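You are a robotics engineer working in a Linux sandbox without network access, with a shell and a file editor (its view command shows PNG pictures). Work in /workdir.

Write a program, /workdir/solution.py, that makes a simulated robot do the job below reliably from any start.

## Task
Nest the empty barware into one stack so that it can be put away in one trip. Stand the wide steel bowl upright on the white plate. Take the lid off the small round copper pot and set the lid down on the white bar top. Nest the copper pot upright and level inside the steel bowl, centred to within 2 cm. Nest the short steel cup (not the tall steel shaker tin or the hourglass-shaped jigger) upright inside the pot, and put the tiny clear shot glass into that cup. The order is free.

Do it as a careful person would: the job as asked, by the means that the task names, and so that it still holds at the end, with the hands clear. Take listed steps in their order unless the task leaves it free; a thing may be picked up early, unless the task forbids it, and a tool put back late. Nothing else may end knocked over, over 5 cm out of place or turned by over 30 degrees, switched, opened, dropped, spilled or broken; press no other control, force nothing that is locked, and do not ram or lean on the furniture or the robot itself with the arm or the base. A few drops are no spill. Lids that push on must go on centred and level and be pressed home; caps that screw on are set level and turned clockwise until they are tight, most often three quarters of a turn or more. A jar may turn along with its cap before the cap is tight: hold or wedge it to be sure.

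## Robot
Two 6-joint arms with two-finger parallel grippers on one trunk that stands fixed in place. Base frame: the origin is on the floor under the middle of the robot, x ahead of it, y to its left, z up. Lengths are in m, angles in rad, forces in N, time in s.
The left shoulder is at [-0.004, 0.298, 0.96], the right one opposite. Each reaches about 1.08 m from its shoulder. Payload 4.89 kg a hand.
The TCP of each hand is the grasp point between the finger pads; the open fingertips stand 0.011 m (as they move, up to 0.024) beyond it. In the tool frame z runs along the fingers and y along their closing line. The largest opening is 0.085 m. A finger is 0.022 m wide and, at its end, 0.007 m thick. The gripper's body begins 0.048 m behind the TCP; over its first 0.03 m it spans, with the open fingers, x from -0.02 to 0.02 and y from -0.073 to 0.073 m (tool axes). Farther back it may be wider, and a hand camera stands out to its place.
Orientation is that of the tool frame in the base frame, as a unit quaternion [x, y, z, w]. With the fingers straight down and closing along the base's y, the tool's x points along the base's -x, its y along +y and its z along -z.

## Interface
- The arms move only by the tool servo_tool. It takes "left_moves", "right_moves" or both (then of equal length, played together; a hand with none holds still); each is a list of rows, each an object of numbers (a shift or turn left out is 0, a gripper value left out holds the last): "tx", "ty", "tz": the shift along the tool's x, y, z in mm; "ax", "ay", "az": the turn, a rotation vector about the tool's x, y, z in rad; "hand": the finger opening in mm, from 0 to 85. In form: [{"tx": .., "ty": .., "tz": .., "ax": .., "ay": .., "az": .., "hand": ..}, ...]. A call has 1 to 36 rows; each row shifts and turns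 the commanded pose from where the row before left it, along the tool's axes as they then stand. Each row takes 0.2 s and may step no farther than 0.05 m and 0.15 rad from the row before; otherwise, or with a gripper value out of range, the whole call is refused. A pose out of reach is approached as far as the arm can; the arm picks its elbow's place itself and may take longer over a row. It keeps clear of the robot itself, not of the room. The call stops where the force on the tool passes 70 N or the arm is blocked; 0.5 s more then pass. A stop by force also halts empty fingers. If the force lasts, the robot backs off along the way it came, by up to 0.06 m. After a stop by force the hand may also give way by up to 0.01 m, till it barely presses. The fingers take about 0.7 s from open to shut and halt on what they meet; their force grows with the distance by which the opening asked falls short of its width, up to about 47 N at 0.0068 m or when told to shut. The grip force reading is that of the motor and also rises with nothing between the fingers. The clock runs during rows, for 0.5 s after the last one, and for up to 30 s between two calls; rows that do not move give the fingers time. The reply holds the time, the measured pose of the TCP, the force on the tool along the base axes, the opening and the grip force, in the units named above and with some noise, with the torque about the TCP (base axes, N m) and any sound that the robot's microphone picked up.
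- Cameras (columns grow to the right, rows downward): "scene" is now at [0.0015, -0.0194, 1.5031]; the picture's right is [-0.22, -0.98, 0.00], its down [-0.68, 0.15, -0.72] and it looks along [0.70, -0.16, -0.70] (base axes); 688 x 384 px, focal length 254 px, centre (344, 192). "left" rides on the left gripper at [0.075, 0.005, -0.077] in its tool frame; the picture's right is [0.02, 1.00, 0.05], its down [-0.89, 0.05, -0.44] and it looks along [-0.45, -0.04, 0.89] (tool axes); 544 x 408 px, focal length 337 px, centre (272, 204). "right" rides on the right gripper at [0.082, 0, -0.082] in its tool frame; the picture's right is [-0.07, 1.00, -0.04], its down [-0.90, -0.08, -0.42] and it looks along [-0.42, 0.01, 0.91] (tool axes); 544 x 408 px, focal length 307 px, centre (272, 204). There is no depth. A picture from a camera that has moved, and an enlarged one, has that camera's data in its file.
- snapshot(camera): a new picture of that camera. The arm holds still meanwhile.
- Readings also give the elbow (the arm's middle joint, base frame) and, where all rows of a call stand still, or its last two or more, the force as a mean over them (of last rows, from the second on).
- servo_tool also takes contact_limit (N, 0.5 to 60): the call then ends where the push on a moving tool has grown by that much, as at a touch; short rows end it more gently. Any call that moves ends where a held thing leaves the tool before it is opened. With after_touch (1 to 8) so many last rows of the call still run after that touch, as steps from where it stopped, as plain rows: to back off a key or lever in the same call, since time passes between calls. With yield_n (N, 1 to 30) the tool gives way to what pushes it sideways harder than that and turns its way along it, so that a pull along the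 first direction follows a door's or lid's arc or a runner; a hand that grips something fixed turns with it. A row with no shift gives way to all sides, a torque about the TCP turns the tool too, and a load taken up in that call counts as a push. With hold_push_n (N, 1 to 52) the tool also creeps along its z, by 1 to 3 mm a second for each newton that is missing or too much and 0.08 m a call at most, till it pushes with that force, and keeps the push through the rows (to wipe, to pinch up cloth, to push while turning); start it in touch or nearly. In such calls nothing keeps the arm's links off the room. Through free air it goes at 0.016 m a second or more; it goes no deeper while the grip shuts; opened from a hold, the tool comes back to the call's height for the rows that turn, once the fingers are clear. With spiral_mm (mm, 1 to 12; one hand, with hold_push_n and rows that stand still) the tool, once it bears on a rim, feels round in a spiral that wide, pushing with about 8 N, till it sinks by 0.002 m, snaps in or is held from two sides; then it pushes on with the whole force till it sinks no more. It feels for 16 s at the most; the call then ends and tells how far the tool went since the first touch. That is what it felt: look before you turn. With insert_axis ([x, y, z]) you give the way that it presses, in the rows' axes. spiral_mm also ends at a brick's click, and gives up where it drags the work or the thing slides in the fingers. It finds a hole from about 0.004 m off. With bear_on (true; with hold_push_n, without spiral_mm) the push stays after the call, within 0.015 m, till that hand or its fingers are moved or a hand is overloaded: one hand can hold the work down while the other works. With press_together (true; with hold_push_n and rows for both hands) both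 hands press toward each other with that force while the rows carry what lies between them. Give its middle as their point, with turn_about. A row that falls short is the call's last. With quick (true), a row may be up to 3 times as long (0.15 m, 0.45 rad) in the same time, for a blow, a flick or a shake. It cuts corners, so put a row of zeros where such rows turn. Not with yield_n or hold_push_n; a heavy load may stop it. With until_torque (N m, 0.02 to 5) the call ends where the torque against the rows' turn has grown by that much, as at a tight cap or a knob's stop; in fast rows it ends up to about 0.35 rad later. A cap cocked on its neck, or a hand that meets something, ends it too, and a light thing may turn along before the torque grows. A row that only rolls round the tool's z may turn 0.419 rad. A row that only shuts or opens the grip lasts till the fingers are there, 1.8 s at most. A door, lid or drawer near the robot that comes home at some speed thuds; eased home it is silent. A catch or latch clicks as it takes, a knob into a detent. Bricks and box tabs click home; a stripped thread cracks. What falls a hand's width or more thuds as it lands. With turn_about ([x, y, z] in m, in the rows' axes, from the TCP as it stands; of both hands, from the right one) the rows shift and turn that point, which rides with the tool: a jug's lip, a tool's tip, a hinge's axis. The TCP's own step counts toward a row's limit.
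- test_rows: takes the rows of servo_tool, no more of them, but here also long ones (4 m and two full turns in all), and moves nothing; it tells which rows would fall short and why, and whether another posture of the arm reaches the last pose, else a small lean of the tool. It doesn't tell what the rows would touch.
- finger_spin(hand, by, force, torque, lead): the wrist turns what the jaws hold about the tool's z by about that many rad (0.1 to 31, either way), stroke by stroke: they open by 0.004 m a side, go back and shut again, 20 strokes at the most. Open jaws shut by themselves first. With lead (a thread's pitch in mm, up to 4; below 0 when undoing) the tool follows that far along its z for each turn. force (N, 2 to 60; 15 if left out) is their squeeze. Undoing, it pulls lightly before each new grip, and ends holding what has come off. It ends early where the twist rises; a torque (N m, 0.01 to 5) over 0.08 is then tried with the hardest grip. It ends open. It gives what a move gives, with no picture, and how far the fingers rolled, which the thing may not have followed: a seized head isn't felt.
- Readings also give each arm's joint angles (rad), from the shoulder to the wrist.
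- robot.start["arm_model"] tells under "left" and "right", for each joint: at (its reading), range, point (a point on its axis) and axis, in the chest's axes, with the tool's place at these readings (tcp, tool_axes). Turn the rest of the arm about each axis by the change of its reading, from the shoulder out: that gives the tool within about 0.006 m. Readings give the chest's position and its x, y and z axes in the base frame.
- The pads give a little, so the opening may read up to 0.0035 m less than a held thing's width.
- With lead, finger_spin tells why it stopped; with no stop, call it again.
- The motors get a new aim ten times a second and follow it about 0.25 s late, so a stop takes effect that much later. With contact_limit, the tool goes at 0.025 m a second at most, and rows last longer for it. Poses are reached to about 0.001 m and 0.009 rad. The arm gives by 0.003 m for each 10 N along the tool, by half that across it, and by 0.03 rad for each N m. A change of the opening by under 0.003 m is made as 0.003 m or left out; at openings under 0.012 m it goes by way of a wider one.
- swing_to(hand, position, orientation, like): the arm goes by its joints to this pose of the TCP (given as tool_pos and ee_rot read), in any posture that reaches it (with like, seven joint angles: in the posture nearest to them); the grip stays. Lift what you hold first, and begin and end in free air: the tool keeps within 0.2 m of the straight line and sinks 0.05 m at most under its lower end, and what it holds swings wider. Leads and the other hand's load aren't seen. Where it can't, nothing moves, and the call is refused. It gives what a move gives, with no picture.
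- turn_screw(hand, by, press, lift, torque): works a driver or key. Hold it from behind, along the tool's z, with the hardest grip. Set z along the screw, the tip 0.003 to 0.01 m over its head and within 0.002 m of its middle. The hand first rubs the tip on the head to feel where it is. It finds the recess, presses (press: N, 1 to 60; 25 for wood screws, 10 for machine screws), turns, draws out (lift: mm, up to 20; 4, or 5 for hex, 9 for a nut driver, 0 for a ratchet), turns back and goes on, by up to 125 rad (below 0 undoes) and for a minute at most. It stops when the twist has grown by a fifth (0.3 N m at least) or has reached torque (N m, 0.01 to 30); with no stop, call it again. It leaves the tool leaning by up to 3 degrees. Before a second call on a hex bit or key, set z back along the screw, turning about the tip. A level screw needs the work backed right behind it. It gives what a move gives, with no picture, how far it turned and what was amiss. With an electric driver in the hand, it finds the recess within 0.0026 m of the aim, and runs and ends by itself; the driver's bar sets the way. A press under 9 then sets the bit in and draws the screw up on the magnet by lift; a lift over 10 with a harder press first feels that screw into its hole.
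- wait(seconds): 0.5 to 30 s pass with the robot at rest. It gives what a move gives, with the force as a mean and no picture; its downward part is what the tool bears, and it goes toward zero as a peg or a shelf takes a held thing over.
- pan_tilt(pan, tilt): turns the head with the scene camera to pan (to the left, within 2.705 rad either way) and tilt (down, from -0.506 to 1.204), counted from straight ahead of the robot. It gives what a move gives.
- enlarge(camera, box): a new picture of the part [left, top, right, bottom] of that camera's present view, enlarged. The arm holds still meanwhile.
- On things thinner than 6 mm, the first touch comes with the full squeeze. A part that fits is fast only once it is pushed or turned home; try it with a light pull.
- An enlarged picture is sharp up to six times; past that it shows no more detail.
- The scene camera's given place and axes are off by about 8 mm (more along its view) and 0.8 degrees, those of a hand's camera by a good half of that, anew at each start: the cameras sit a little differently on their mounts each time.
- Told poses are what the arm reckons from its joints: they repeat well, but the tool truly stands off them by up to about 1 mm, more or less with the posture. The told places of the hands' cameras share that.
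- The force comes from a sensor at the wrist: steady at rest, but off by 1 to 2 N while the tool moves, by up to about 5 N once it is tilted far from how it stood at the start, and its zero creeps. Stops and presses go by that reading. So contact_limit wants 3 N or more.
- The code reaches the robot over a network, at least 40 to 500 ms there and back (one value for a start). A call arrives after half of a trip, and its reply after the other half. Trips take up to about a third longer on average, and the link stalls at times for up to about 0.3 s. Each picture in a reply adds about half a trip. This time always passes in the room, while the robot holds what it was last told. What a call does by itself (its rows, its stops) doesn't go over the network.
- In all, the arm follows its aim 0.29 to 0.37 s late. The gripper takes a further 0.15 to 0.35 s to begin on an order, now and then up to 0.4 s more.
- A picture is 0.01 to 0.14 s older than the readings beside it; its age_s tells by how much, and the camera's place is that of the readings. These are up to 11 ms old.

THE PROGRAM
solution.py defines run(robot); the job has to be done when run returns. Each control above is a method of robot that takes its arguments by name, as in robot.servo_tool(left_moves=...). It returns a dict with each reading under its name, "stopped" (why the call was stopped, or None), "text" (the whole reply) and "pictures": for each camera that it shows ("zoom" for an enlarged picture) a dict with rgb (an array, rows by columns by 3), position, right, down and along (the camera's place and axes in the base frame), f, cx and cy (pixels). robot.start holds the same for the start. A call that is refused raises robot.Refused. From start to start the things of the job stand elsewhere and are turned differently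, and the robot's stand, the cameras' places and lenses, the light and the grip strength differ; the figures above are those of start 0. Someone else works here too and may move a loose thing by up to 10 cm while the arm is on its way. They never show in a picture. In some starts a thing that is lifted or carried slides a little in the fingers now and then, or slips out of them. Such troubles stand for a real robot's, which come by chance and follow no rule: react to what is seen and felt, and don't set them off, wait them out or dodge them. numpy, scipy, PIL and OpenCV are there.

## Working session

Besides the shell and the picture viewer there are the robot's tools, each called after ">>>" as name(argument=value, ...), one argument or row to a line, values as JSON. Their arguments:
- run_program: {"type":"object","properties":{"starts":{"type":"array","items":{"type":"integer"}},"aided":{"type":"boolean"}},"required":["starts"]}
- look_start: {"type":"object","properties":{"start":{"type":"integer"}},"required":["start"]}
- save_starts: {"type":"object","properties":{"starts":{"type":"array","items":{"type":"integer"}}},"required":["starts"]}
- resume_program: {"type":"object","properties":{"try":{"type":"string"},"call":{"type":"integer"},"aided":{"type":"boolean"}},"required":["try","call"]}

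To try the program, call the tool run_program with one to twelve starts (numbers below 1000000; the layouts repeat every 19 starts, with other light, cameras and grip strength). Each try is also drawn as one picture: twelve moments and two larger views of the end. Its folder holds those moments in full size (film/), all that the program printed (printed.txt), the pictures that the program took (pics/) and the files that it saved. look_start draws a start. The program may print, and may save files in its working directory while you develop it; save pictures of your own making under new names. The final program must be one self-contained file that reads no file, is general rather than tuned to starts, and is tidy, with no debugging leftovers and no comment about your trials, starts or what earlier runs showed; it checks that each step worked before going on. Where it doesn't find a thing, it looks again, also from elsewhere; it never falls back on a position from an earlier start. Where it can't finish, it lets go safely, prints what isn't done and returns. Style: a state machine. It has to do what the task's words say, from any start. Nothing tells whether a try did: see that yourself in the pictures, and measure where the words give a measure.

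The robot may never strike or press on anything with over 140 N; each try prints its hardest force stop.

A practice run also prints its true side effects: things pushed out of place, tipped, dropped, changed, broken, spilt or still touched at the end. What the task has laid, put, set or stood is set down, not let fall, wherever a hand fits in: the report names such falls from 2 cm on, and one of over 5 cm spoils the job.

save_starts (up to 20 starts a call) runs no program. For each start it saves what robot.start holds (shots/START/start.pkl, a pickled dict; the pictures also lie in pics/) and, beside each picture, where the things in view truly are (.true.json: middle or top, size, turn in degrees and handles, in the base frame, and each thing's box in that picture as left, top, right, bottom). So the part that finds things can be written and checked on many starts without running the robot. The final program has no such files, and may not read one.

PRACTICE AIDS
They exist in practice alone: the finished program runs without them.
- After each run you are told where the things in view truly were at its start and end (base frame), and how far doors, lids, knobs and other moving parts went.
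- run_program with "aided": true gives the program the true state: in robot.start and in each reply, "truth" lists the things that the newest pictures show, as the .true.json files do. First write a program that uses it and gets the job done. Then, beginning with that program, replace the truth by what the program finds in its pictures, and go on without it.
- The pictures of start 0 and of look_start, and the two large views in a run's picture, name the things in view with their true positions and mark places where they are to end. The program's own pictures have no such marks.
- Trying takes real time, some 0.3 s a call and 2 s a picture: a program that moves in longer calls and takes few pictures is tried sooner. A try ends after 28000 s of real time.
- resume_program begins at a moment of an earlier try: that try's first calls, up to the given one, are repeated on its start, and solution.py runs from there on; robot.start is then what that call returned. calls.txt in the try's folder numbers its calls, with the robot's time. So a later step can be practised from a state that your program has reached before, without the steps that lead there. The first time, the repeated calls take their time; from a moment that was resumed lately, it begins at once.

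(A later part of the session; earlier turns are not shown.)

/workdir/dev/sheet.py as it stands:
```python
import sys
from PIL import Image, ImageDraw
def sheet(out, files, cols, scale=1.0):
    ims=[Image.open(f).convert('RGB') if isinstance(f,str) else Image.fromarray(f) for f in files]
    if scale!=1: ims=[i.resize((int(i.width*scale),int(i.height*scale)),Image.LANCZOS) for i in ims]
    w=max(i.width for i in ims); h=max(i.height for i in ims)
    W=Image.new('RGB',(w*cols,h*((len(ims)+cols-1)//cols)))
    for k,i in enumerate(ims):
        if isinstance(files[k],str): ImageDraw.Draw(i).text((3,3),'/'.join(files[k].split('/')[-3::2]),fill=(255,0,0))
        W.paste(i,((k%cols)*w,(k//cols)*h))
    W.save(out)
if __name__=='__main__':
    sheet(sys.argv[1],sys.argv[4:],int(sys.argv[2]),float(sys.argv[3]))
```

```bash
cd /workdir; python3 - <<'E'
import re,glob
for d in sorted(glob.glob('runs/007_start*')):
    cur=None; out=[]
    for l in open(d+'/log.txt'):
        if l.startswith('====='): cur=[l.split('===== ')[1].strip()]; out.append(cur)
        m=re.match(r'\s+inhand .*\[(.*)\] tilt (\d+) at',l)
        if m: cur.append(','.join(str(int(float(x))) for x in m.group(1).split())+'/'+m.group(2))
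    print(d[9:])
    for o in out:
        s=[o[1]] if len(o)>1 else []
        for x in o[2:]:
            if x!=s[-1]: s.append(x)
        print('   ',o[0][-7:],' '.join(s[:-1]))
E
```

```text
start116
     bowl 0 -5,-74,51/1 -5,-74,51/2
    r lid 0 0,-1,33/0 0,0,32/0 0,-1,32/0 -1,-1,32/0
    r pot 0 0,-53,36/0 0,-53,37/0 0,-53,36/0 0,-53,37/0 1,-53,37/0
    p cup 0 -1,35,58/0 0,35,58/0 -1,35,58/0
    glass 0 1,-18,47/0 1,-18,47/1 0,-18,47/1
start135
     bowl 0 -5,-74,52/2 -4,-75,52/2 -5,-75,51/2 -5,-75,52/2 -5,-74,52/2
    r lid 0 0,0,32/0 -1,0,31/1 0,0,31/1 0,0,32/0 0,0,31/0
    r pot 0 0,-52,37/0 1,-53,37/0 0,-53,36/1 1,-52,37/0
    p cup 0 -1,35,59/0 0,35,58/0 -1,35,59/0 -1,35,58/0 -1,34,59/0
    glass 0 0,-18,48/0 0,-18,47/0 1,-18,47/1 0,-18,47/0 0,-17,47/1
start154
     bowl 0 -5,-73,52/0 -5,-73,52/1 -5,-73,52/2 -4,-73,51/1 -5,-73,52/2
    r lid 0 0,-1,31/0 0,0,31/0
    r pot 0 0,-53,36/0 0,-53,36/1 0,-53,36/0 1,-53,37/0 0,-54,36/0
    p cup 0 0,35,59/0 -1,35,59/0 -1,36,59/1
    glass 0 1,-18,47/0 1,-18,48/0 1,-18,47/0 1,-18,48/0
start173
     bowl 0 -5,-74,51/2 -5,-74,50/2 -4,-74,51/2 -5,-75,50/2 -2,-75,53/2
    r lid 0 1,1,32/0 1,1,31/0 1,1,32/0 0,1,31/0
    r pot 0 0,-52,37/0 -1,-53,37/0
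    p cup 0 -1,35,58/0 0,34,58/0 0,35,59/0 -1,35,59/0
    glass 0 0,-17,47/0
    glass 1 
start192
     bowl 0 -4,-74,52/1 -4,-74,61/2 -4,-74,67/2 -3,-74,66/2 -3,-75,66/2
    r lid 0 0,1,32/0
    r pot 0 0,-51,36/0 0,-52,36/0 -1,-51,36/0 -1,-52,38/0
    p cup 0 -1,35,59/0 0,34,65/1 -7,-10,180/74
    p cup 1 
    glass 0 0,-17,47/0 -1,-17,47/0 0,-16,47/0 -1,-17,47/0 -1,-17,47/1 -1,-16,47/1 0,-16,47/1
start21
     bowl 0 -5,-74,51/1 -5,-75,51/2 -5,-75,52/2 -5,-74,52/2 -5,-74,51/2
    r lid 0 0,-1,32/0 0,-1,31/0 0,0,32/0 0,0,31/0
    r pot 0 0,-53,36/0 -1,-53,36/0 0,-53,36/1 -1,-53,36/0 -1,-53,37/0
    p cup 0 -1,35,59/0 0,34,59/1 -1,35,58/0 -1,35,59/0
    glass 0 0,-19,47/1 0,-18,47/0 0,-19,47/0
start211
     bowl 0 -4,-74,53/1
     bowl 1 3,-75,52/1 3,-74,52/1 3,-74,52/2 3,-74,52/1 3,-74,52/2
    r lid 0 1,-1,33/0 1,-1,32/0 1,-1,32/1 0,-1,32/0
    r pot 0 0,-54,36/0 -1,-54,37/0 1,-54,39/0 1,-54,40/0
    p cup 0 0,35,59/0 0,34,64/1 0,35,67/1 0,35,68/1 -1,35,67/1
    glass 0 0,-19,48/0 1,-18,47/0 1,-19,48/0 1,-19,47/0 0,-19,48/0
start230
     bowl 0 -5,-73,53/1 -3,-74,58/2 -3,-73,62/2 -4,-74,63/2 -3,-74,62/2
    r lid 0 0,0,32/0 -1,0,32/0 0,0,32/1 0,0,31/0
    r pot 0 0,-53,36/0 0,-53,41/0 1,-53,41/0
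    p cup 0 -1,35,58/0 0,35,59/0 0,35,62/1 0,34,62/1
    glass 0 1,-18,48/0 1,78,182/71
    glass 1 
start40
     bowl 0 -5,-75,51/1 -4,-66,145/0
     bowl 1 0,-75,51/2 -1,-75,51/2 0,-75,51/2 0,-76,51/2
    r lid 0 0,0,32/0 0,0,32/1 0,0,31/0
    r pot 0 0,-53,37/0 0,-53,36/0 0,-52,36/0 0,-53,36/0
    p cup 0 0,34,59/0 -1,34,59/0
    glass 0 0,-18,48/0 1,-18,47/0 0,-18,48/0 0,-18,47/0 0,-17,47/1
start59
     bowl 0 -5,-74,52/1 -5,-74,52/2 -5,-74,52/1 -4,-74,51/2 -5,-74,51/2
    r lid 0 0,1,32/0 0,1,32/1 0,0,32/1 0,0,32/0
    r pot 0 0,-52,36/0 0,-53,36/1 0,-52,36/1 0,-53,36/0 1,-53,37/0
    p cup 0 -1,35,59/0 -2,34,58/0 -1,35,58/0
    glass 0 0,-17,47/0 1,-18,48/0 0,-18,48/0 1,-17,48/0
start78
     bowl 0 -5,-74,52/1 -4,-74,52/2 -5,-74,51/2 -6,-75,51/2
    r lid 0 0,-1,33/0 0,-1,33/1 0,-1,32/0 0,0,32/1 0,-1,32/0
    r pot 0 1,-54,36/0 0,-54,36/1 1,-53,41/0 1,-54,40/0 1,-54,40/1 0,-53,40/1
    p cup 0 -1,35,59/0 0,35,58/1 -1,34,59/0 0,35,59/0 0,35,58/0
    glass 0 1,-18,48/0 0,-18,47/0 1,-19,48/0 1,-19,47/1 1,-18,48/1
start97
     bowl 0 -5,-74,51/1 -3,-75,55/3 -3,-74,55/2 -4,-74,55/3
    r lid 0 0,1,32/0 0,1,31/0 0,1,32/0 1,1,31/0
    r pot 0 0,-52,36/0 1,-52,36/0 0,-52,36/0
    p cup 0 -1,35,59/0 -1,35,58/0 -1,35,59/0
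    glass 0 1,-17,47/1 0,-17,48/1 0,-17,47/1 0,-16,47/1
```

```bash
cd /workdir
ls runs/007_start173; cat dev/kin.py dev/vis.py
```

```text
calls.txt
film
film.png
log.txt
pics
printed.txt
solution.py
import numpy as np
from scipy.spatial.transform import Rotation as Rot
UP = np.array([0., 0., 1.])
def unit(v):
    return v / np.maximum(np.linalg.norm(v, axis=-1, keepdims=True), 1e-12)
class Kin:
    def __init__(s, model, chest):
        pt = np.array(model['point']) + chest
        ax = np.array(model['axis']); tcp = np.array(model['tcp']) + chest
        s.base = pt[0]; n = ax[1]
        flat = lambda v: np.linalg.norm(v - (v@n)*n)
        s.upper, s.fore = flat(pt[3]-pt[1]), flat(pt[4]-pt[3])
        s.side_upper, s.side_fore, s.side_wrist = [(pt[i]-pt[0])@n for i in (1, 4, 5)]
        s.wrist = abs((pt[6]-pt[5])@ax[5]); s.tool = abs((tcp-pt[5])@ax[6])
    def solve(s, p, R):
        z = R[..., 2]
        w = p - s.tool*z
        d = w - s.base
        rho = np.hypot(d[..., 0], d[..., 1])
        head = np.arctan2(d[..., 1], d[..., 0]) - np.arcsin(np.clip(s.side_wrist/rho, -1, 1))
        u = np.stack([np.cos(head), np.sin(head), 0*head], -1); n = np.cross(UP, u)
        a5 = unit(np.cross(z, n))
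        w1 = w - s.wrist*a5
        r, h = ((w1-s.base)*u).sum(-1), w1[..., 2]-s.base[2]
        span = np.hypot(r, h)
        ang = np.arctan2(h, r) + np.arccos(np.clip((s.upper**2+span**2-s.fore**2)/(2*s.upper*span), -1, 1))
        elbow = s.base + s.upper*(np.cos(ang)[..., None]*u + np.sin(ang)[..., None]*UP) + s.side_fore*n
        roll = np.arctan2((R[..., 1]*a5).sum(-1), -(R[..., 0]*a5).sum(-1))
        return dict(slack=s.upper+s.fore-span, roll=roll, elbow=elbow, head=head)
if __name__ == '__main__':
    import pickle
    from base0 import orient
    d = pickle.load(open('/workdir/shots/0/start.pkl','rb'))
    for h, sg in (('left',1),('right',-1)):
        k = Kin(d['arm_model'][h], np.array(d['chest position'])); print(vars(k))
        print(k.solve(np.array(d[h+'_tool_pos']), Rot.from_quat(d[h+'_ee_rot']).as_matrix()), d[h+'_elbow'], d[h+'_joint angles'])
        if h=='left': print('limit', k.solve(np.array([0.5024, 0.0653, 1.3999]), orient()))
        else: print('limit', k.solve(np.array([0.827-.0022,-0.412,1.25-.038]), orient()))
        for p,l,r in [((.45,.38,1.40),.15,0),((.70,.55,1.34),.25,-1.57),((.70,.19,1.34),.35,1.57),((.84,.35,1.33),.6,2.6),((.62,.17,1.33),.1,0)]:
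            print(p,l,r,k.solve(np.array(p)*[1,sg,1], orient(0,l,r*sg)), orient(0,l,r*sg)[:,0])
import numpy as np, cv2
from scipy.spatial.transform import Rotation as Rot
from scipy import ndimage
from scipy.optimize import least_squares
UP = np.array([0., 0., 1.])
def unit(v):
    return v / np.maximum(np.linalg.norm(v, axis=-1, keepdims=True), 1e-12)
def tip_reach(w):
    return np.sqrt(0.0575**2-(w/2-0.0057)**2)-0.033

class View:
    def __init__(self, picture, mount):
        self.rgb = np.asarray(picture['rgb'], np.uint8)
        self.told_place = np.array(picture['position'], float)
        self.told_axes = Rot.from_matrix(np.array([picture[k] for k in ('right', 'down', 'along')]).T).as_matrix()
        self.f = picture['f']; self.centre = np.array([picture['cx'], picture['cy']]) - 0.5
        self.mount = mount
        self.clear = np.ones(self.rgb.shape[:2], np.uint8)
    def pose(self, mount=None):
        mount = self.mount if mount is None else mount
        return self.told_place + self.told_axes @ mount[:3], self.told_axes @ cv2.Rodrigues(mount[3:])[0]
    def project(self, points):
        place, axes = self.pose()
        local = (points - place) @ axes
        return self.centre + self.f * local[..., :2] / np.maximum(local[..., 2:], 1e-3), local[..., 2]
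    def lookup(self, image, points, outside=0):
        uv, depth = self.project(points)
        u, v = np.moveaxis(np.rint(uv).astype(int), -1, 0)
        h, w = image.shape[:2]
        inside = (depth > 0.01) & (u >= 2) & (u < w-2) & (v >= 2) & (v < h-2)
        out = image[np.clip(v, 0, h-1), np.clip(u, 0, w-1)]
        out[~inside] = outside
        return out
    def hide(self, points):
        uv = np.clip(self.project(points)[0], -2e4, 2e4)
        cv2.fillConvexPoly(self.clear, cv2.convexHull(uv.astype(np.int32)), 0)
    def find_edges(self):
        smooth = cv2.GaussianBlur(self.rgb.astype(np.float32), (0, 0), 1.0)
        layers = smooth @ np.float32([[0.33, 0.4], [0.34, -0.2], [0.33, -0.2]])
        gu = cv2.Scharr(layers, cv2.CV_32F, 1, 0) / 32; gv = cv2.Scharr(layers, cv2.CV_32F, 0, 1) / 32
        size = np.hypot(gu, gv)
        pick = size.argmax(-1)[..., None]
        gu, gv, size = [np.take_along_axis(a, pick, -1)[..., 0] for a in (gu, gv, size)]
        self.slope = size; self.smooth = smooth
        lit = (layers[..., 0] < 245) & (self.clear > 0)
        self.grain = np.percentile(size[lit], 15)
        low = np.clip(2.5*self.grain, 1.0, 3.0)
        found = cv2.Canny((gu*64).astype(np.int16), (gv*64).astype(np.int16), low*64, 1.8*low*64, L2gradient=True)
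        found[:3] = found[-3:] = found[:, :3] = found[:, -3:] = 0
        self.found = found
        v, u = np.nonzero(found * self.clear)
        normal = np.stack([gu[v, u], gv[v, u]], 1) / size[v, u, None]
        a, b, c = [ndimage.map_coordinates(size, [v + k*normal[:, 1], u + k*normal[:, 0]], order=1) for k in (-1, 0, 1)]
        shift = np.clip(0.5*(a-c)/np.minimum(a-2*b+c, -1e-6), -0.6, 0.6)
        xy = (np.stack([u, v], 1) + shift[:, None]*normal - self.centre) / self.f
        self.rays = unit(np.c_[xy, np.ones(len(xy))])
        self.normals = unit(np.c_[normal, -(normal*xy).sum(1)])
        self.strength = b / (b + 2*low)

def finger_boxes(w, m=0.006):
    tip = tip_reach(w)
    for s in (-1, 1):
        yield np.array([[x, s*y, z] for x in (-0.011-m, 0.011+m) for y in (w/2-m, w/2+0.013+m) for z in (tip+m, tip-0.045)])
        yield np.array([[x, s*y, z] for x in (-0.02-m, 0.02+m) for y, z in ((w/2-m, tip-0.038), (w/2+0.033+m, tip-0.044), (0.075, -0.07), (0.01, -0.06))])

def load(path):
    import pickle
    d = pickle.load(open(path, 'rb'))
    mounts = {c: np.zeros(6) for c in ('scene', 'left', 'right')}
    views = []
    for e in d['log'][1:]:
        v = View(e['pic'], mounts[e['cam']]); v.camera = e['cam']
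        if e['pose'] is not None:
            for box in finger_boxes(0.085): v.hide(e['pose'][0] + box @ e['pose'][1].T)
        v.find_edges(); views.append(v)
    return views, mounts, d['truth']
```

```bash
cd /workdir; cat dev/ring.py dev/cal.py
```

```text
from vis import *
from dataclasses import dataclass, field
BINS = 48
@dataclass
class Ring:
    centre: np.ndarray
    radius: float
    frame: np.ndarray = field(default_factory=lambda: np.eye(3))
    def points(self, count=BINS, scale=1.0, drop=0.0):
        a = (np.arange(count) + 0.5) * 2*np.pi/count
        return self.centre + np.c_[scale*self.radius*np.cos(a), scale*self.radius*np.sin(a), np.full(count, -drop)] @ self.frame.T
    def moved(self, d):
        return Ring(self.centre + d[:3], self.radius + d[3], self.frame)

def offsets(view, ring, index, mount=None):
    place, axes = view.pose(mount)
    turn = axes.T @ ring.frame
    rays, origin = view.rays[index] @ turn, (place - ring.centre) @ ring.frame
    hits = origin - rays * (origin[2] / np.minimum(rays[:, 2:], -1e-3))
    out = unit(hits)
    across = unit(np.cross(rays, np.cross(UP, out)))
    gap = ((hits - ring.radius*out) * across).sum(1)
    return gap, hits, across, view.normals[index] @ turn

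def nearby(view, centre, reach):
    place, axes = view.pose()
    to = (centre - place) @ axes; d = np.linalg.norm(to)
    return np.nonzero(view.rays @ to > np.sqrt(max(d*d - reach*reach, 0)))[0]

def pixel(view, point):
    return np.linalg.norm(point - view.told_place) / view.f

def trace(view, ring, band):
    index = nearby(view, ring.centre, ring.radius + 2*band)
    gap, hits, across, normals = offsets(view, ring, index)
    weight = view.strength[index] * np.clip(1 - (gap/band)**2, 0, 1)**2 * np.clip(1 - (1 - (across*normals).sum(1)**2)/0.1, 0, 1)
    keep = weight > 0.01
    sector = (np.arctan2(hits[keep, 1], hits[keep, 0]) % (2*np.pi) * BINS/(2*np.pi)).astype(int) % BINS
    return index[keep], weight[keep], sector

def support(view, ring):
    band = 0.0022 + 1.2*pixel(view, ring.centre)
    _, weight, sector = trace(view, ring, band)
    best = np.zeros(BINS); np.maximum.at(best, sector, weight)
    seen = view.lookup(view.clear, ring.points()) > 0
    return np.minimum(best/0.55, 1)[seen].sum() / max(seen.sum(), 0.6*BINS)

def adjust(rings, sightings, bands, prior, mounts=()):
    """rings: dict; sightings: (view, key)"""
    rings = dict(rings); keys = list(rings)
    n = 4*len(keys); total = np.zeros(n + 6*len(mounts))
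    sigma = np.r_[np.tile(prior, len(keys)), np.concatenate([[]] + [s for _, s in mounts])]
    for j, (m, _) in enumerate(mounts): total[n+6*j:n+6*j+6] = m
    for extra in bands:
        A = np.diag(1/sigma**2); b = total/sigma**2
        for view, key, *own in sightings:
            ring = rings[key]
            size = pixel(view, ring.centre)
            index, weight, sector = trace(view, own[0] if own else ring, 0.0022 + 1.2*size + extra)
            if len(index) < 5: continue
            weight = weight / (np.bincount(sector, weight, BINS)[sector] + 0.3) / (0.0015 + size)**2
            gap, hits, across, _ = offsets(view, ring, index)
            J = -np.c_[across @ ring.frame.T, (unit(hits)*across).sum(1)]
            cols = list(range(4*keys.index(key), 4*keys.index(key)+4))
            for j, (m, _) in enumerate(mounts):
                if m is view.mount:
                    place, axes = view.pose()
                    side = across @ ring.frame.T @ axes
                    arm = (hits @ ring.frame.T + ring.centre - place) @ axes
                    J = np.c_[J, side, np.cross(arm, side)]; cols += range(n+6*j, n+6*j+6)
            if own: weight = weight / (1 + np.average(gap**2, weights=weight)/(0.002 + 0*extra)**2)**0.5
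            A[np.ix_(cols, cols)] += J.T @ (J*weight[:, None]); b[cols] += J.T @ (gap*weight)
        step = -np.linalg.solve(A, b); total += step
        for i, k in enumerate(keys): rings[k] = rings[k].moved(step[4*i:4*i+4])
        for j, (m, _) in enumerate(mounts): m[:] = total[n+6*j:n+6*j+6]
    return rings

def search(view, guess, span, most=4):
    r = guess.radius
    index = nearby(view, guess.centre, span + 1.2*r) if span < 0.3 else np.arange(len(view.rays))
    _, hits, _, normals = offsets(view, guess, index)
    cell = 0.001 + 0.025*r; n = int(span/cell)
    way = unit(normals[:, :2])
    dist = np.linalg.norm(hits + guess.centre - view.told_place, axis=1)
    weight = view.strength[index]**2 * dist
    votes = np.zeros((2*n+1)**2)
    for s in (-1.04, -0.96, 0.96, 1.04):
        ij = np.rint((hits[:, :2] + s*r*way)/cell).astype(int)
        ok = (np.abs(ij) <= n).all(1)
        votes += np.bincount((ij[ok]+n) @ [2*n+1, 1], weight[ok], len(votes))
    votes = votes.reshape(2*n+1, -1).astype(np.float32)
    votes = cv2.GaussianBlur(votes, (0, 0), 1.6) - cv2.GaussianBlur(votes, (0, 0), 5)
    i, j = np.nonzero((votes == cv2.dilate(votes, np.ones((5, 5)))) & (votes > 0))
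    found = []
    for k in np.argsort(-votes[i, j])[:most]:
        ring = guess.moved(np.array([(i[k]-n)*cell, (j[k]-n)*cell, 0, 0]))
        ring = adjust({0: ring}, [(view, 0)], r*np.array([0.1, 0.06, 0.03, 0, 0]), [0.02, 0.02, 1e-5, 0.1*r])[0]
        if abs(ring.radius/r - 1) < 0.12: found.append((support(view, ring), ring))
    return sorted(found, key=lambda f: -f[0])

KINDS = dict(plate=(0.099, 0.019, 'side plate'), bowl=(0.0825, 0.089, 'steel ice bowl'), lid=(0.054, 0.071, 'copper lid'), cup=(0.040, 0.107, 'steel julep cup'), glass=(0.0235, 0.059, 'shot glass'))
if __name__ == '__main__':
    import glob, time, sys
    np.set_printoptions(precision=1, suppress=True, linewidth=200)
    for s in range(12):
        V, M, T = load(f'../runs/006_start{s}/survey.pkl'); t0 = time.time()
        zt = T['white bar top']['top'][2]
        rings, sight = {}, []; line = ''
        for k, (r, h, name) in KINDS.items():
            hits = [(sc, ring, v) for v in V for sc, ring in search(v, Ring(np.array([0.85, 0, 0.9+h]), r), 0.75, 6) if sc > 0.45]
            clusters = []
            while hits:
                def members(seed):
                    best = {}
                    for sc, ring, v in hits:
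                        if np.linalg.norm(ring.centre - seed.centre) < (0.04 if v.camera == 'scene' else 0.018) and sc > best.get(id(v), (0,))[0]: best[id(v)] = (sc, ring, v)
                    return list(best.values())
                group = max((members(h_[1]) for h_ in hits), key=lambda g: sum(x[0]-0.4 for x in g))
                c = np.median([g[1].centre for g in group], 0)
                clusters.append((sum(x[0]-0.4 for x in group), c, group))
                hits = [x for x in hits if np.linalg.norm(x[1].centre - c) > 0.04 and not any(x[1] is g[1] for g in group)]
            tc = np.array(T[name]['centre'][:2])
            good = [c for c in clusters if np.linalg.norm(c[1][:2]-tc) < 0.02][0]
            bad = [c for c in clusters if c is not good]
            line += f' | {k} {good[0]:.1f}({len(good[2])}) vs {bad[0][0] if bad else 0:.1f}'
            rings[k] = Ring(good[1], r); sight += [(v, k, ring) for sc, ring, v in good[2] if sc > 0.55]
        t1 = time.time()
        mounts = [(M['scene'], [.008, .008, .012, .014, .014, .014]), (M['left'], [.004]*3+[.008]*3), (M['right'], [.004]*3+[.008]*3)]
        rings = adjust(rings, sight, [0]*6, [.05, .05, .05, .02], mounts)
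        sight = [(v, k) for v in V for k in rings if support(v, rings[k]) > 0.4]
        rings = adjust(rings, sight, [0.001, 0, 0, 0, 0], [.05, .05, .05, .02], mounts)
        print(s, line, f'{t1-t0:.1f}s {time.time()-t1:.1f}s')
        print('   ', *[np.r_[rings[k].centre - [*T[n]['centre'][:2], zt], rings[k].radius]*1000 for k, (r, h, n) in KINDS.items()])
from ring import *
def white_of(view):
    px = view.smooth[view.clear > 0][::7]
    return np.median(px[px.sum(1) >= np.percentile(px.sum(1), 75)], 0)
def looks(view, ring):
    pts = np.concatenate([ring.points(n, s) for n, s in ((8, 0.3), (16, 0.6), (24, 0.8))])
    pts = pts[view.lookup(view.clear, pts) > 0]
    if not len(pts): return np.zeros(4)
    c = view.lookup(view.smooth, pts) / view.white
    warm = (c[:, 0] - c[:, 1]) / (c.sum(1) + 0.15)
    tint = np.ptp(c, axis=1) / (c.sum(1) + 0.4)
    return np.array([(warm > 0.09).mean(), (tint > 0.12).mean(), (c.mean(1) < 0.45).mean(), (c.mean(1) < 0.68).mean()])
def fits(k, l):
    copper, tinted, dark, dim = l
    return dict(plate=tinted < .3 and dark < .25, bowl=tinted < .3 and dim > .2, lid=copper > .5, cup=tinted < .3 and dark > .2, glass=tinted < .5 and dark < .4)[k]
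def cluster(hits, tol):
    out = []
    while hits:
        def members(seed):
            best = {}
            for sc, ring, v in hits:
                if np.linalg.norm(ring.centre - seed.centre) < tol*(1.6 if v.camera == 'scene' else 1) and sc > best.get(id(v), (0,))[0]: best[id(v)] = (sc, ring, v)
            return list(best.values())
        worth = lambda g: sum(x[0]-0.55 for x in g)
        group = max((members(h_[1]) for h_ in hits), key=worth)
        c = np.median([g[1].centre for g in group], 0)
        out.append((worth(group), c, group))
        hits = [x for x in hits if np.linalg.norm(x[1].centre - c) > tol and not any(x[1] is g[1] for g in group)]
    return out
SIG = dict(scene=[.008, .008, .014, .014, .014, .014], left=[.004, .004, .008]+[.008]*3, right=[.004, .004, .008]+[.008]*3)
def coarse(rings, sight, M):
    keys = list(rings); cams = list(M)
    ki = np.array([keys.index(k) for v, k, r in sight]); ci = np.array([cams.index(v.camera) for v, k, r in sight])
    P = np.array([v.told_place for v, k, r in sight]); A = np.array([v.told_axes for v, k, r in sight])
    seen = np.array([(r.centre - v.pose()[0]) @ v.pose()[1] for v, k, r in sight])
    size = np.array([r.radius for v, k, r in sight]) / np.linalg.norm(seen, axis=1)
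    sig = np.concatenate([SIG[c] for c in cams])
    def res(x, scale):
        m, g = (x[:18]*sig).reshape(3, 6)[ci], x[18:].reshape(-1, 4)[ki]/100
        local = Rot.from_rotvec(-m[:, 3:]).apply(np.einsum('ni,nij->nj', g[:, :3]-P, A) - m[:, :3])
        d = np.linalg.norm(local, axis=1)
        e = np.c_[local - unit(seen)*d[:, None], size*d - g[:, 3]] / 0.0012
        n2 = (e**2).sum(1, keepdims=True)/scale**2 + 1e-9
        return np.r_[(e*np.sqrt(np.log1p(n2)/n2)).ravel(), x[:18]]
    x = np.r_[np.zeros(18), np.ravel([np.r_[rings[k].centre, rings[k].radius] for k in keys])*100]
    for scale in (8, 2): x = least_squares(res, x, args=(scale,), max_nfev=30).x
    for c, m in zip(cams, (x[:18]*sig).reshape(3, 6)): M[c][:] = m
    return {k: Ring(g[:3], g[3]) for k, g in zip(keys, x[18:].reshape(-1, 4)/100)}
def solve(V, M, T=None):
    for v in V: v.white = white_of(v)
    rings, sight = {}, []; line = ''
    for k, (r, h, name) in KINDS.items():
        hits = [(sc, ring, v) for v in V for sc, ring in search(v, Ring(np.array([0.85, 0, 0.9+h]), r), 0.75, 6) if sc > 0.68]
        n0 = len([1 for x in hits if x[0] > .85 and np.linalg.norm(x[1].centre[:2]-T[name]['centre'][:2]) < 0.03 and not fits(k, looks(x[2], x[1]))])
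        hits = [x for x in hits if fits(k, looks(x[2], x[1]))]
        cl = cluster(hits, 0.035)
        line += f' | {k} {cl[0][0]:.1f}({len(cl[0][2])},-{n0}) vs {cl[1][0] if len(cl) > 1 else 0:.1f}'
        rings[k] = Ring(cl[0][1], r); sight += [(v, k, ring) for sc, ring, v in cl[0][2]]
    r1 = rings = coarse(rings, sight, M)
    sight = [(v, k) for v in V for k in rings if support(v, rings[k]) > 0.5]
    rings = adjust(rings, sight, [0, 0, 0, 0, 0], [.05, .05, .05, .02], [(M[c], SIG[c]) for c in M])
    return r1, rings, line
if __name__ == '__main__':
    import time
    np.set_printoptions(precision=1, suppress=True, linewidth=200)
    E = [[], []]
    for s in range(12):
        V, M, T = load(f'../runs/006_start{s}/survey.pkl'); t0 = time.time()
        zt = T['white bar top']['top'][2]
        r1, rings, line = solve(V, M, T)
        for e, rr in zip(E, (r1, rings)): e.append([np.r_[rr[k].centre - [*T[n]['centre'][:2], zt], rr[k].radius]*1000 for k, (r, h, n) in KINDS.items()])
        print(s, line, f'{time.time()-t0:.1f}s', M['left']*1000)
    for e in E: print('mean', *np.mean(e, 0)); print('std', *np.std(e, 0)); print('max', *np.abs(e-np.mean(e, 0)).max(0))
```

```bash
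cd /workdir; cat dev/hull2.py; sed -n '/^def run/,$p' dev/collect_survey.py
```

```text
from cal import *
from sheet import sheet
import sys, time
def disc(r): return cv2.getStructuringElement(cv2.MORPH_ELLIPSE, (2*r+1, 2*r+1))
def bare_mask(v):
    c = v.smooth / v.white
    grey = c.mean(-1).astype(np.float32)
    tint = np.ptp(c, axis=-1) / (c.sum(-1) + 0.4)
    detail = np.abs(grey - cv2.medianBlur(np.clip(grey*180, 0, 255).astype(np.uint8), 11)/180)
    busy = (v.slope > 0.018*v.white.mean()) | (detail > 0.035) | (tint > 0.055) | (grey < 0.55)
    busy = cv2.morphologyEx(busy.astype(np.uint8), cv2.MORPH_OPEN, np.ones((2, 2), np.uint8))
    busy = cv2.morphologyEx(busy, cv2.MORPH_CLOSE, disc(9))
    n, lab, st, _ = cv2.connectedComponentsWithStats(1-busy, connectivity=4)
    level = np.bincount(lab.ravel(), grey.ravel()) / np.maximum(st[:, cv2.CC_STAT_AREA], 1)
    keep = (st[:, cv2.CC_STAT_AREA] > 4000) & (level > 0.8); keep[0] = False
    return cv2.erode(keep[lab].astype(np.uint8), disc(2))
X, Y = np.arange(0.35, 1.4, 0.01), np.arange(-0.9, 0.9, 0.01)
Z = np.r_[0.002, np.arange(0.01, 0.35, 0.01)]
def heights(V, zt, rings):
    G = np.stack(np.meshgrid(X, Y, Z+zt, indexing='ij'), -1).astype(np.float32)
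    free = np.zeros(G.shape[:3], np.uint8); seen = free.copy()
    for v in V:
        v.bare = bare_mask(v)
        code = v.lookup(v.clear*(1+v.bare), G)
        free += code == 2; seen += code > 0
    top = (free[..., 0] >= 0.6*seen[..., 0]) & (seen[..., 0] >= 1)
    top = cv2.morphologyEx(top.astype(np.uint8), cv2.MORPH_OPEN, disc(2))
    lab, n = ndimage.label(top); top = (lab == 1 + np.bincount(lab[lab > 0] - 1).argmax()).astype(np.uint8)
    table = cv2.fillConvexPoly(np.zeros_like(top), cv2.convexHull(cv2.findNonZero(top)), 1) > 0
    own = np.any([np.hypot(X[:, None]-r.centre[0], Y-r.centre[1]) < r.radius + 0.025 for r in rings.values()], 0)
    solid = (free <= 0.19*seen) & (table & ~own)[..., None]
    H = np.where(solid[..., :3].any(-1), 0.03, 0.)
    for k in range(3, len(Z)):
        H[solid[..., k] & (H >= Z[k]-0.025) & (H > 0)] = Z[k] + 0.01
    # thin or clear things
    loose = np.zeros_like(free)
    i, j = np.nonzero(H > 0)
    for v in V:
        open_ = np.zeros_like(v.clear)
        cv2.fillConvexPoly(open_, cv2.convexHull(np.clip(v.project(G[..., 0, :][table & (v.project(G[..., 0, :])[1] > 0.05)])[0], -9e3, 9e3).astype(np.int32)), 1)
        a, d = v.project(G[i, j, 0]); b, _ = v.project(G[i, j, 0] + H[i, j, None]*UP)
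        for p, q, e in zip(np.clip(a, -9e3, 9e3).astype(int), np.clip(b, -9e3, 9e3).astype(int), d):
            if e > 0.1: cv2.line(open_, tuple(p), tuple(q), 0, int(0.02*v.f/e)+1)
        for r in rings.values():
            big = r.moved(np.array([0, 0, 0, 0.015]))
            cv2.fillConvexPoly(open_, cv2.convexHull(np.clip(v.project(np.r_[big.points(16, drop=-0.015), big.points(16, drop=r.centre[2]-zt)])[0], -9e3, 9e3).astype(np.int32)), 0)
        loose += v.lookup(open_*v.clear*(1-v.bare), G)
    F = (solid & (loose >= 2) & (seen >= 3)) * Z
    return np.maximum(H, F.max(-1)), table
def rims(V, zt):
    found = []
    for n, v in enumerate(V):
        mine = []
        for r in 0.016*1.17**np.arange(10):
            for sc, ring in search(v, Ring(np.array([0.85, 0, zt+0.15]), r), 0.75, 5):
                if sc > 0.72 and not any(np.linalg.norm(ring.centre-o.centre)+abs(ring.radius-o.radius) < 0.005 for o in mine): mine.append(ring)
        found += [(n, v.pose()[0], o) for o in mine]
    vi = np.array([f[0] for f in found]); P = np.array([np.r_[f[1], 0] for f in found]); C = np.array([np.r_[f[2].centre, f[2].radius] for f in found])
    out = []
    for z in zt + np.arange(0.05, 0.36, 0.004):
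        Q = P + (C-P)*((z-P[:, 2])/(C[:, 2]-P[:, 2]))[:, None]
        D = np.linalg.norm((Q[:, None]-Q)*[1, 1, 1, 2], axis=-1)
        w = np.clip(1.3-D/0.008, 0, 1)*(vi[:, None] != vi)
        out += [(w[k].sum(), Q[k]) for k in np.nonzero(w.sum(1) > 0.8)[0]]
    res = []
    for w, q in sorted(out, key=lambda o: -o[0]):
        if all(np.linalg.norm(q-o[1]) > 0.025 for o in res): res.append((w, q))
    return res
if __name__ == '__main__':
    ims = []; masks = []
    for s in range(12):
        V, M, T = load(f'../runs/006_start{s}/survey.pkl')
        zt = T['white bar top']['top'][2]
        rings = solve(V, M, T)[1]; t0 = time.time()
        H, table = heights(V, zt, rings); t1 = time.time()
        RR = rims(V, zt)
        im = cv2.applyColorMap(np.clip(H/0.38*255, 0, 255).astype(np.uint8), cv2.COLORMAP_TURBO)[..., ::-1].copy(); im[H == 0] = 255; im[~table] = 128
        im = cv2.resize(im[::-1, ::-1], None, fx=3, fy=3, interpolation=cv2.INTER_NEAREST)
        line = ''
        px = lambda c: (int((Y[-1]-c[1])*300+1.5), int((X[-1]-c[0])*300+1.5))
        for w, q in RR:
            cv2.circle(im, px(q), int(q[3]*300), (255, 0, 255), 2 if w > 1.2 else 1); cv2.putText(im, f'{(q[2]-zt)*100:.0f}', px(q-[0, q[3], 0, 0]), 0, 0.4, (200, 0, 200), 1)
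        for n, t in T.items():
            if 'centre' in t and not n.endswith(('cap', 'stopper', 'cube', 'bowl', 'plate', 'lid', 'pot', 'cup', 'shot glass')):
                c = t['centre']
                cv2.circle(im, px(c), int(t['size'][0]*150), (0, 0, 0), 1)
                m = np.hypot(X[:, None]-c[0], Y-c[1]) < t['size'][0]/2
                if m.any(): line += f" {n[:9]} {(t['foot_top_z'][1]-zt)*100:.0f}/{H[m].max()*100:.0f}"
        print(s, line, f'{t1-t0:.1f} {time.time()-t1:.1f}'); ims.append(im)
    sheet('../pics/a.png', ims, 3)
def run(robot):
    b = Bot(robot); log=[]
    def both(p,l,r):
        tg={h:(np.array(p)*[1,sg,1], orient(0,l,r*sg)) for h,sg in (('left',1),('right',-1))}
        n=max(len(b.rows(h,*tg[h])) for h in tg)
        rep=b.note(robot.servo_tool(**{h+'_moves':b.rows(h,*tg[h],n=n)+[{}] for h in tg}))
        if rep['stopped']: print(rep['stopped'])
    def keep(c,pic):
        log.append(dict(cam=c,pic=pic,pose=None if c=='scene' else b.pose(c)))
    both((.45,.38,1.42),.15,0)
    b.note(robot.pan_tilt(pan=0,tilt=0.55))
    sc=b.snap('scene'); keep('scene',sc); f=sc['f']
    for u in (-0.48,0.48):
        hw=0.6*f; hh=hw*384/688; u0=np.clip(344+u*f,hw,688-hw)
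        keep('scene',b.note(robot.enlarge(camera='scene',box=[int(u0-hw),int(192-hh),int(u0+hw),int(192+hh)]))['pictures']['zoom'])
    for h in ('left','right'): keep(h,b.snap(h))
    for v in [((.70,.55,1.34),.25,-1.57),((.62,.17,1.33),.1,0),((.70,.19,1.34),.35,1.57),((.84,.35,1.33),.6,2.6)]:
        both(*v)
        for h in ('left','right'): keep(h,b.snap(h))
    pickle.dump(dict(log=log,truth=b.truth,model=robot.start['arm_model']),open('survey.pkl','wb'))
```

```bash
cd /workdir; cp dev/collect_survey.py solution.py; head -5 solution.py; cat dev/sheet.py
```

```text
import numpy as np, pickle, time
from scipy.spatial.transform import Rotation as Rot
np.set_printoptions(precision=4, suppress=True, linewidth=200)
DOWN = np.diag([-1., 1., -1.])
def orient(yaw=0., lean=0., roll=0.):
import sys
from PIL import Image, ImageDraw
def sheet(out, files, cols, scale=1.0):
    ims=[Image.open(f).convert('RGB') if isinstance(f,str) else Image.fromarray(f) for f in files]
    if scale!=1: ims=[i.resize((int(i.width*scale),int(i.height*scale)),Image.LANCZOS) for i in ims]
    w=max(i.width for i in ims); h=max(i.height for i in ims)
    W=Image.new('RGB',(w*cols,h*((len(ims)+cols-1)//cols)))
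    for k,i in enumerate(ims):
        if isinstance(files[k],str): ImageDraw.Draw(i).text((3,3),'/'.join(files[k].split('/')[-3::2]),fill=(255,0,0))
        W.paste(i,((k%cols)*w,(k//cols)*h))
    W.save(out)
if __name__=='__main__':
    sheet(sys.argv[1],sys.argv[4:],int(sys.argv[2]),float(sys.argv[3]))
```

>>> run_program(
  starts=[12,13,14,15,16,17,18],
  aided=true,
)

```text
start 12: the program ran to its end; ended at 17 s after 19 calls; force stops 0; side effects: none; picture: runs/008_start12/film.png
truly, at the start (base frame, m): steel ice bowl middle [0.932, -0.264, 0.936], turned 89.0 degrees; side plate middle [0.731, 0.093, 0.901], turned 10.0 degrees; copper lid middle [0.772, 0.412, 0.973], turned 174.0 degrees; white bar top top [0.978, 0.002, 0.891], turned -85.0 degrees; copper pot middle [0.772, 0.412, 0.927], turned 174.0 degrees; steel julep cup middle [0.689, -0.227, 0.945], turned 107.0 degrees; shot glass middle [0.653, 0.437, 0.921], turned 58.0 degrees
truly, at the end (base frame, m): steel ice bowl middle [0.932, -0.264, 0.936], turned 89.0 degrees; side plate middle [0.731, 0.093, 0.901], turned 10.0 degrees; copper lid middle [0.772, 0.412, 0.973], turned 174.0 degrees; white bar top top [0.978, 0.002, 0.891], turned -85.0 degrees; copper pot middle [0.772, 0.412, 0.927], turned 174.0 degrees; ice bowl top [0.932, -0.264, 0.895], turned 89.0 degrees; steel julep cup middle [0.689, -0.227, 0.945], turned 107.0 degrees; shot glass middle [0.653, 0.437, 0.921], turned 58.0 degrees; vodka bottle cap middle [0.905, 0.229, 1.139], turned 173.0 degrees; blackcurrant liqueur bottle cap middle [0.894, 0.642, 1.181], turned -44.0 degrees; vodka bottle middle [0.905, 0.229, 1.02], turned 173.0 degrees; dry gin bottle stopper middle [1.089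, 0.563, 1.097], turned -85.0 degrees; steel jigger middle [1.019, 0.391, 0.976], turned -85.0 degrees; apricot brandy bottle stopper middle [1.023, 0.666, 1.081], turned -66.0 degrees; blackcurrant liqueur bottle middle [0.894, 0.642, 1.039], turned -44.0 degrees

start 13: the program ran to its end; ended at 19 s after 19 calls; force stops 0; side effects: none; picture: runs/008_start13/film.png
truly, at the start (base frame, m): steel ice bowl middle [0.703, -0.371, 0.938], turned 72.0 degrees; side plate middle [0.744, 0.069, 0.903], turned -80.0 degrees; copper lid middle [0.781, 0.33, 0.975], turned -64.0 degrees; white bar top top [0.892, -0.074, 0.893], turned -87.0 degrees; copper pot middle [0.781, 0.33, 0.929], turned -64.0 degrees; ice bowl top [0.703, -0.371, 0.897], turned 72.0 degrees; steel julep cup middle [0.74, -0.119, 0.947], turned -174.0 degrees; copper pot top [0.781, 0.33, 0.897], turned -64.0 degrees; shot glass middle [0.576, 0.102, 0.923], turned -79.0 degrees
truly, at the end (base frame, m): steel ice bowl middle [0.703, -0.371, 0.938], turned 72.0 degrees; side plate middle [0.744, 0.069, 0.903], turned -80.0 degrees; copper lid middle [0.781, 0.33, 0.975], turned -64.0 degrees; white bar top top [0.892, -0.074, 0.893], turned -87.0 degrees; copper pot middle [0.781, 0.33, 0.929], turned -64.0 degrees; ice bowl top [0.703, -0.371, 0.897], turned 72.0 degrees; steel julep cup middle [0.74, -0.119, 0.947], turned -174.0 degrees; shot glass middle [0.576, 0.102, 0.923], turned -79.0 degrees; orange aperitif bottle cap middle [0.878, -0.237, 1.178], turned 122.0 degrees; gold rum bottle cap middle [0.904, -0.476, 1.166], turned -98.0 degrees; dry gin bottle stopper middle [1.023, 0.483, 1.099], turned -87.0 degrees; orange aperitif bottle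 middle [0.878, -0.237, 1.041], turned 122.0 degrees; apricot brandy bottle stopper middle [0.972, 0.58, 1.083], turned -83.0 degrees; gold rum bottle middle [0.904, -0.476, 1.034], turned -98.0 degrees; malt whiskey bottle stopper middle [0.689, -0.635, 1.132], turned -23.0 degrees; steel jigger middle [0.947, 0.314, 0.97], turned -87.0 degrees

start 14: the program ran to its end; ended at 17 s after 19 calls; force stops 0; side effects: none; picture: runs/008_start14/film.png
truly, at the start (base frame, m): steel ice bowl middle [0.932, -0.266, 0.935], turned 102.0 degrees; side plate middle [0.848, -0.034, 0.9], turned 72.0 degrees; copper lid middle [0.737, 0.244, 0.972], turned -108.0 degrees; white bar top top [0.964, -0.18, 0.89], turned -93.0 degrees; copper pot middle [0.737, 0.244, 0.926], turned -108.0 degrees; steel julep cup middle [0.646, -0.339, 0.944], turned 47.0 degrees; shot glass middle [0.647, 0.013, 0.92], turned -97.0 degrees
truly, at the end (base frame, m): steel ice bowl middle [0.932, -0.266, 0.935], turned 102.0 degrees; side plate middle [0.848, -0.034, 0.9], turned 72.0 degrees; copper lid middle [0.737, 0.244, 0.972], turned -108.0 degrees; white bar top top [0.964, -0.18, 0.89], turned -93.0 degrees; copper pot middle [0.737, 0.244, 0.926], turned -108.0 degrees; ice bowl top [0.932, -0.266, 0.894], turned 102.0 degrees; steel julep cup middle [0.646, -0.339, 0.944], turned 47.0 degrees; shot glass middle [0.647, 0.013, 0.92], turned -97.0 degrees; dry gin bottle stopper middle [1.156, 0.358, 1.096], turned -93.0 degrees; apricot brandy bottle stopper middle [1.123, 0.506, 1.08], turned -104.0 degrees

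start 15: the program ran to its end; ended at 27 s after 19 calls; force stops 0; side effects: none; picture: runs/008_start15/film.png
truly, at the start (base frame, m): steel ice bowl middle [0.918, -0.405, 0.952], turned -61.0 degrees; side plate middle [0.808, 0.019, 0.916], turned -87.0 degrees; copper lid middle [0.727, 0.369, 0.989], turned 134.0 degrees; white bar top top [0.972, -0.128, 0.906], turned -91.0 degrees; copper pot middle [0.727, 0.369, 0.942], turned 134.0 degrees; steel julep cup middle [0.673, -0.158, 0.96], turned 89.0 degrees; shot glass middle [0.896, 0.151, 0.936], turned -120.0 degrees
truly, at the end (base frame, m): steel ice bowl middle [0.918, -0.405, 0.952], turned -61.0 degrees; side plate middle [0.808, 0.019, 0.916], turned -87.0 degrees; copper lid middle [0.727, 0.369, 0.989], turned 134.0 degrees; white bar top top [0.972, -0.128, 0.906], turned -91.0 degrees; copper pot middle [0.727, 0.369, 0.942], turned 134.0 degrees; ice bowl top [0.918, -0.405, 0.91], turned -61.0 degrees; steel julep cup middle [0.673, -0.158, 0.96], turned 89.0 degrees; shot glass middle [0.896, 0.151, 0.936], turned -120.0 degrees; dry gin bottle stopper middle [1.139, 0.419, 1.112], turned -91.0 degrees; apricot brandy bottle stopper middle [1.096, 0.523, 1.096], turned -131.0 degrees; steel jigger middle [1.053, 0.255, 0.982], turned -91.0 degrees; aromatic bitters bottle cap middle [1.065, 0.622, 1.068], turned -99.0 degrees

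start 16: the program ran to its end; ended at 25 s after 19 calls; force stops 0; side effects: none; picture: runs/008_start16/film.png
truly, at the start (base frame, m): steel ice bowl middle [0.656, -0.44, 0.954], turned 60.0 degrees; side plate middle [0.79, -0.023, 0.919], turned -88.0 degrees; copper lid middle [0.777, 0.362, 0.991], turned 98.0 degrees; white bar top top [0.945, -0.154, 0.909], turned -92.0 degrees; copper pot middle [0.777, 0.362, 0.945], turned 98.0 degrees; steel julep cup middle [0.719, -0.184, 0.963], turned -39.0 degrees; copper pot top [0.777, 0.362, 0.913], turned 98.0 degrees; shot glass middle [0.658, 0.057, 0.939], turned -175.0 degrees
truly, at the end (base frame, m): steel ice bowl middle [0.656, -0.44, 0.954], turned 60.0 degrees; side plate middle [0.79, -0.023, 0.919], turned -88.0 degrees; copper lid middle [0.777, 0.362, 0.991], turned 98.0 degrees; white bar top top [0.945, -0.154, 0.909], turned -92.0 degrees; copper pot middle [0.777, 0.362, 0.945], turned 98.0 degrees; ice bowl top [0.656, -0.44, 0.913], turned 60.0 degrees; steel julep cup middle [0.719, -0.184, 0.963], turned -39.0 degrees; shot glass middle [0.658, 0.057, 0.939], turned -175.0 degrees; rested tequila bottle stopper middle [0.847, -0.311, 1.23], turned 92.0 degrees; blackcurrant liqueur bottle cap middle [0.88, 0.186, 1.199], turned 79.0 degrees; sloe gin bottle cap middle [0.934, 0.555, 1.115], turned -42.0 degrees; rested tequila bottle middle [0.847, -0.311, 1.071], turned 92.0 degrees; dry gin bottle stopper middle [1.126, 0.389, 1.115], turned -92.0 degrees; blackcurrant liqueur bottle middle [0.88, 0.186, 1.057], turned 79.0 degrees; apricot brandy bottle stopper middle [1.072, 0.528, 1.099], turned -39.0 degrees; steel jigger middle [1.035, 0.228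, 0.993], turned -92.0 degrees

start 17: the program ran to its end; ended at 17 s after 19 calls; force stops 0; side effects: none; picture: runs/008_start17/film.png
truly, at the start (base frame, m): steel ice bowl middle [0.811, -0.453, 0.935], turned 85.0 degrees; side plate middle [0.77, -0.05, 0.9], turned 179.0 degrees; copper lid middle [0.8, 0.313, 0.973], turned -104.0 degrees; white bar top top [0.96, -0.189, 0.89], turned -94.0 degrees; copper pot middle [0.8, 0.313, 0.926], turned -104.0 degrees; steel julep cup middle [0.651, -0.345, 0.944], turned 174.0 degrees; shot glass middle [0.757, 0.187, 0.92], turned -115.0 degrees
truly, at the end (base frame, m): steel ice bowl middle [0.811, -0.453, 0.935], turned 85.0 degrees; side plate middle [0.77, -0.05, 0.9], turned 179.0 degrees; copper lid middle [0.8, 0.313, 0.973], turned -104.0 degrees; white bar top top [0.96, -0.189, 0.89], turned -94.0 degrees; copper pot middle [0.8, 0.313, 0.926], turned -104.0 degrees; ice bowl top [0.811, -0.453, 0.894], turned 85.0 degrees; steel julep cup middle [0.651, -0.345, 0.944], turned 174.0 degrees; shot glass middle [0.757, 0.187, 0.92], turned -115.0 degrees; orange curacao bottle cap middle [0.964, 0.466, 1.132], turned -1.0 degrees; orange curacao bottle middle [0.964, 0.466, 1.014], turned -1.0 degrees; dry gin bottle stopper middle [1.156, 0.348, 1.096], turned -94.0 degrees; apricot brandy bottle stopper middle [1.163, 0.453, 1.08], turned -119.0 degrees; measuring jug middle [0.793, 0.575, 0.963], turned 104.0 degrees

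start 18: the program ran to its end; ended at 18 s after 19 calls; force stops 0; side effects: none; picture: runs/008_start18/film.png
truly, at the start (base frame, m): steel ice bowl middle [0.944, -0.283, 0.949], turned -96.0 degrees; side plate middle [0.699, 0.097, 0.914], turned 14.0 degrees; copper lid middle [0.65, 0.323, 0.986], turned -19.0 degrees; white bar top top [0.889, 0.002, 0.904], turned -83.0 degrees; copper pot middle [0.65, 0.323, 0.94], turned -19.0 degrees; steel julep cup middle [0.667, -0.132, 0.958], turned -25.0 degrees; shot glass middle [0.676, 0.441, 0.934], turned 94.0 degrees
truly, at the end (base frame, m): steel ice bowl middle [0.944, -0.283, 0.949], turned -96.0 degrees; side plate middle [0.699, 0.097, 0.914], turned 14.0 degrees; copper lid middle [0.65, 0.323, 0.986], turned -19.0 degrees; white bar top top [0.889, 0.002, 0.904], turned -83.0 degrees; copper pot middle [0.65, 0.323, 0.94], turned -19.0 degrees; ice bowl top [0.944, -0.283, 0.908], turned -96.0 degrees; steel julep cup middle [0.667, -0.132, 0.958], turned -25.0 degrees; shot glass middle [0.676, 0.441, 0.934], turned 94.0 degrees; black rum bottle cap middle [0.746, 0.592, 1.149], turned 145.0 degrees; dry gin bottle stopper middle [0.983, 0.566, 1.11], turned -83.0 degrees; steel jigger middle [0.919, 0.392, 0.986], turned -83.0 degrees; mixing glass middle [1.014, 0.293, 0.996], turned -83.0 degrees; apricot brandy bottle stopper middle [1.001, 0.666, 1.094], turned -57.0 degrees; black rum bottle middle [0.746, 0.592, 1.031], turned 145.0 degrees; dry gin bottle middle [0.983, 0.566, 1.007], turned -83.0 degrees
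```

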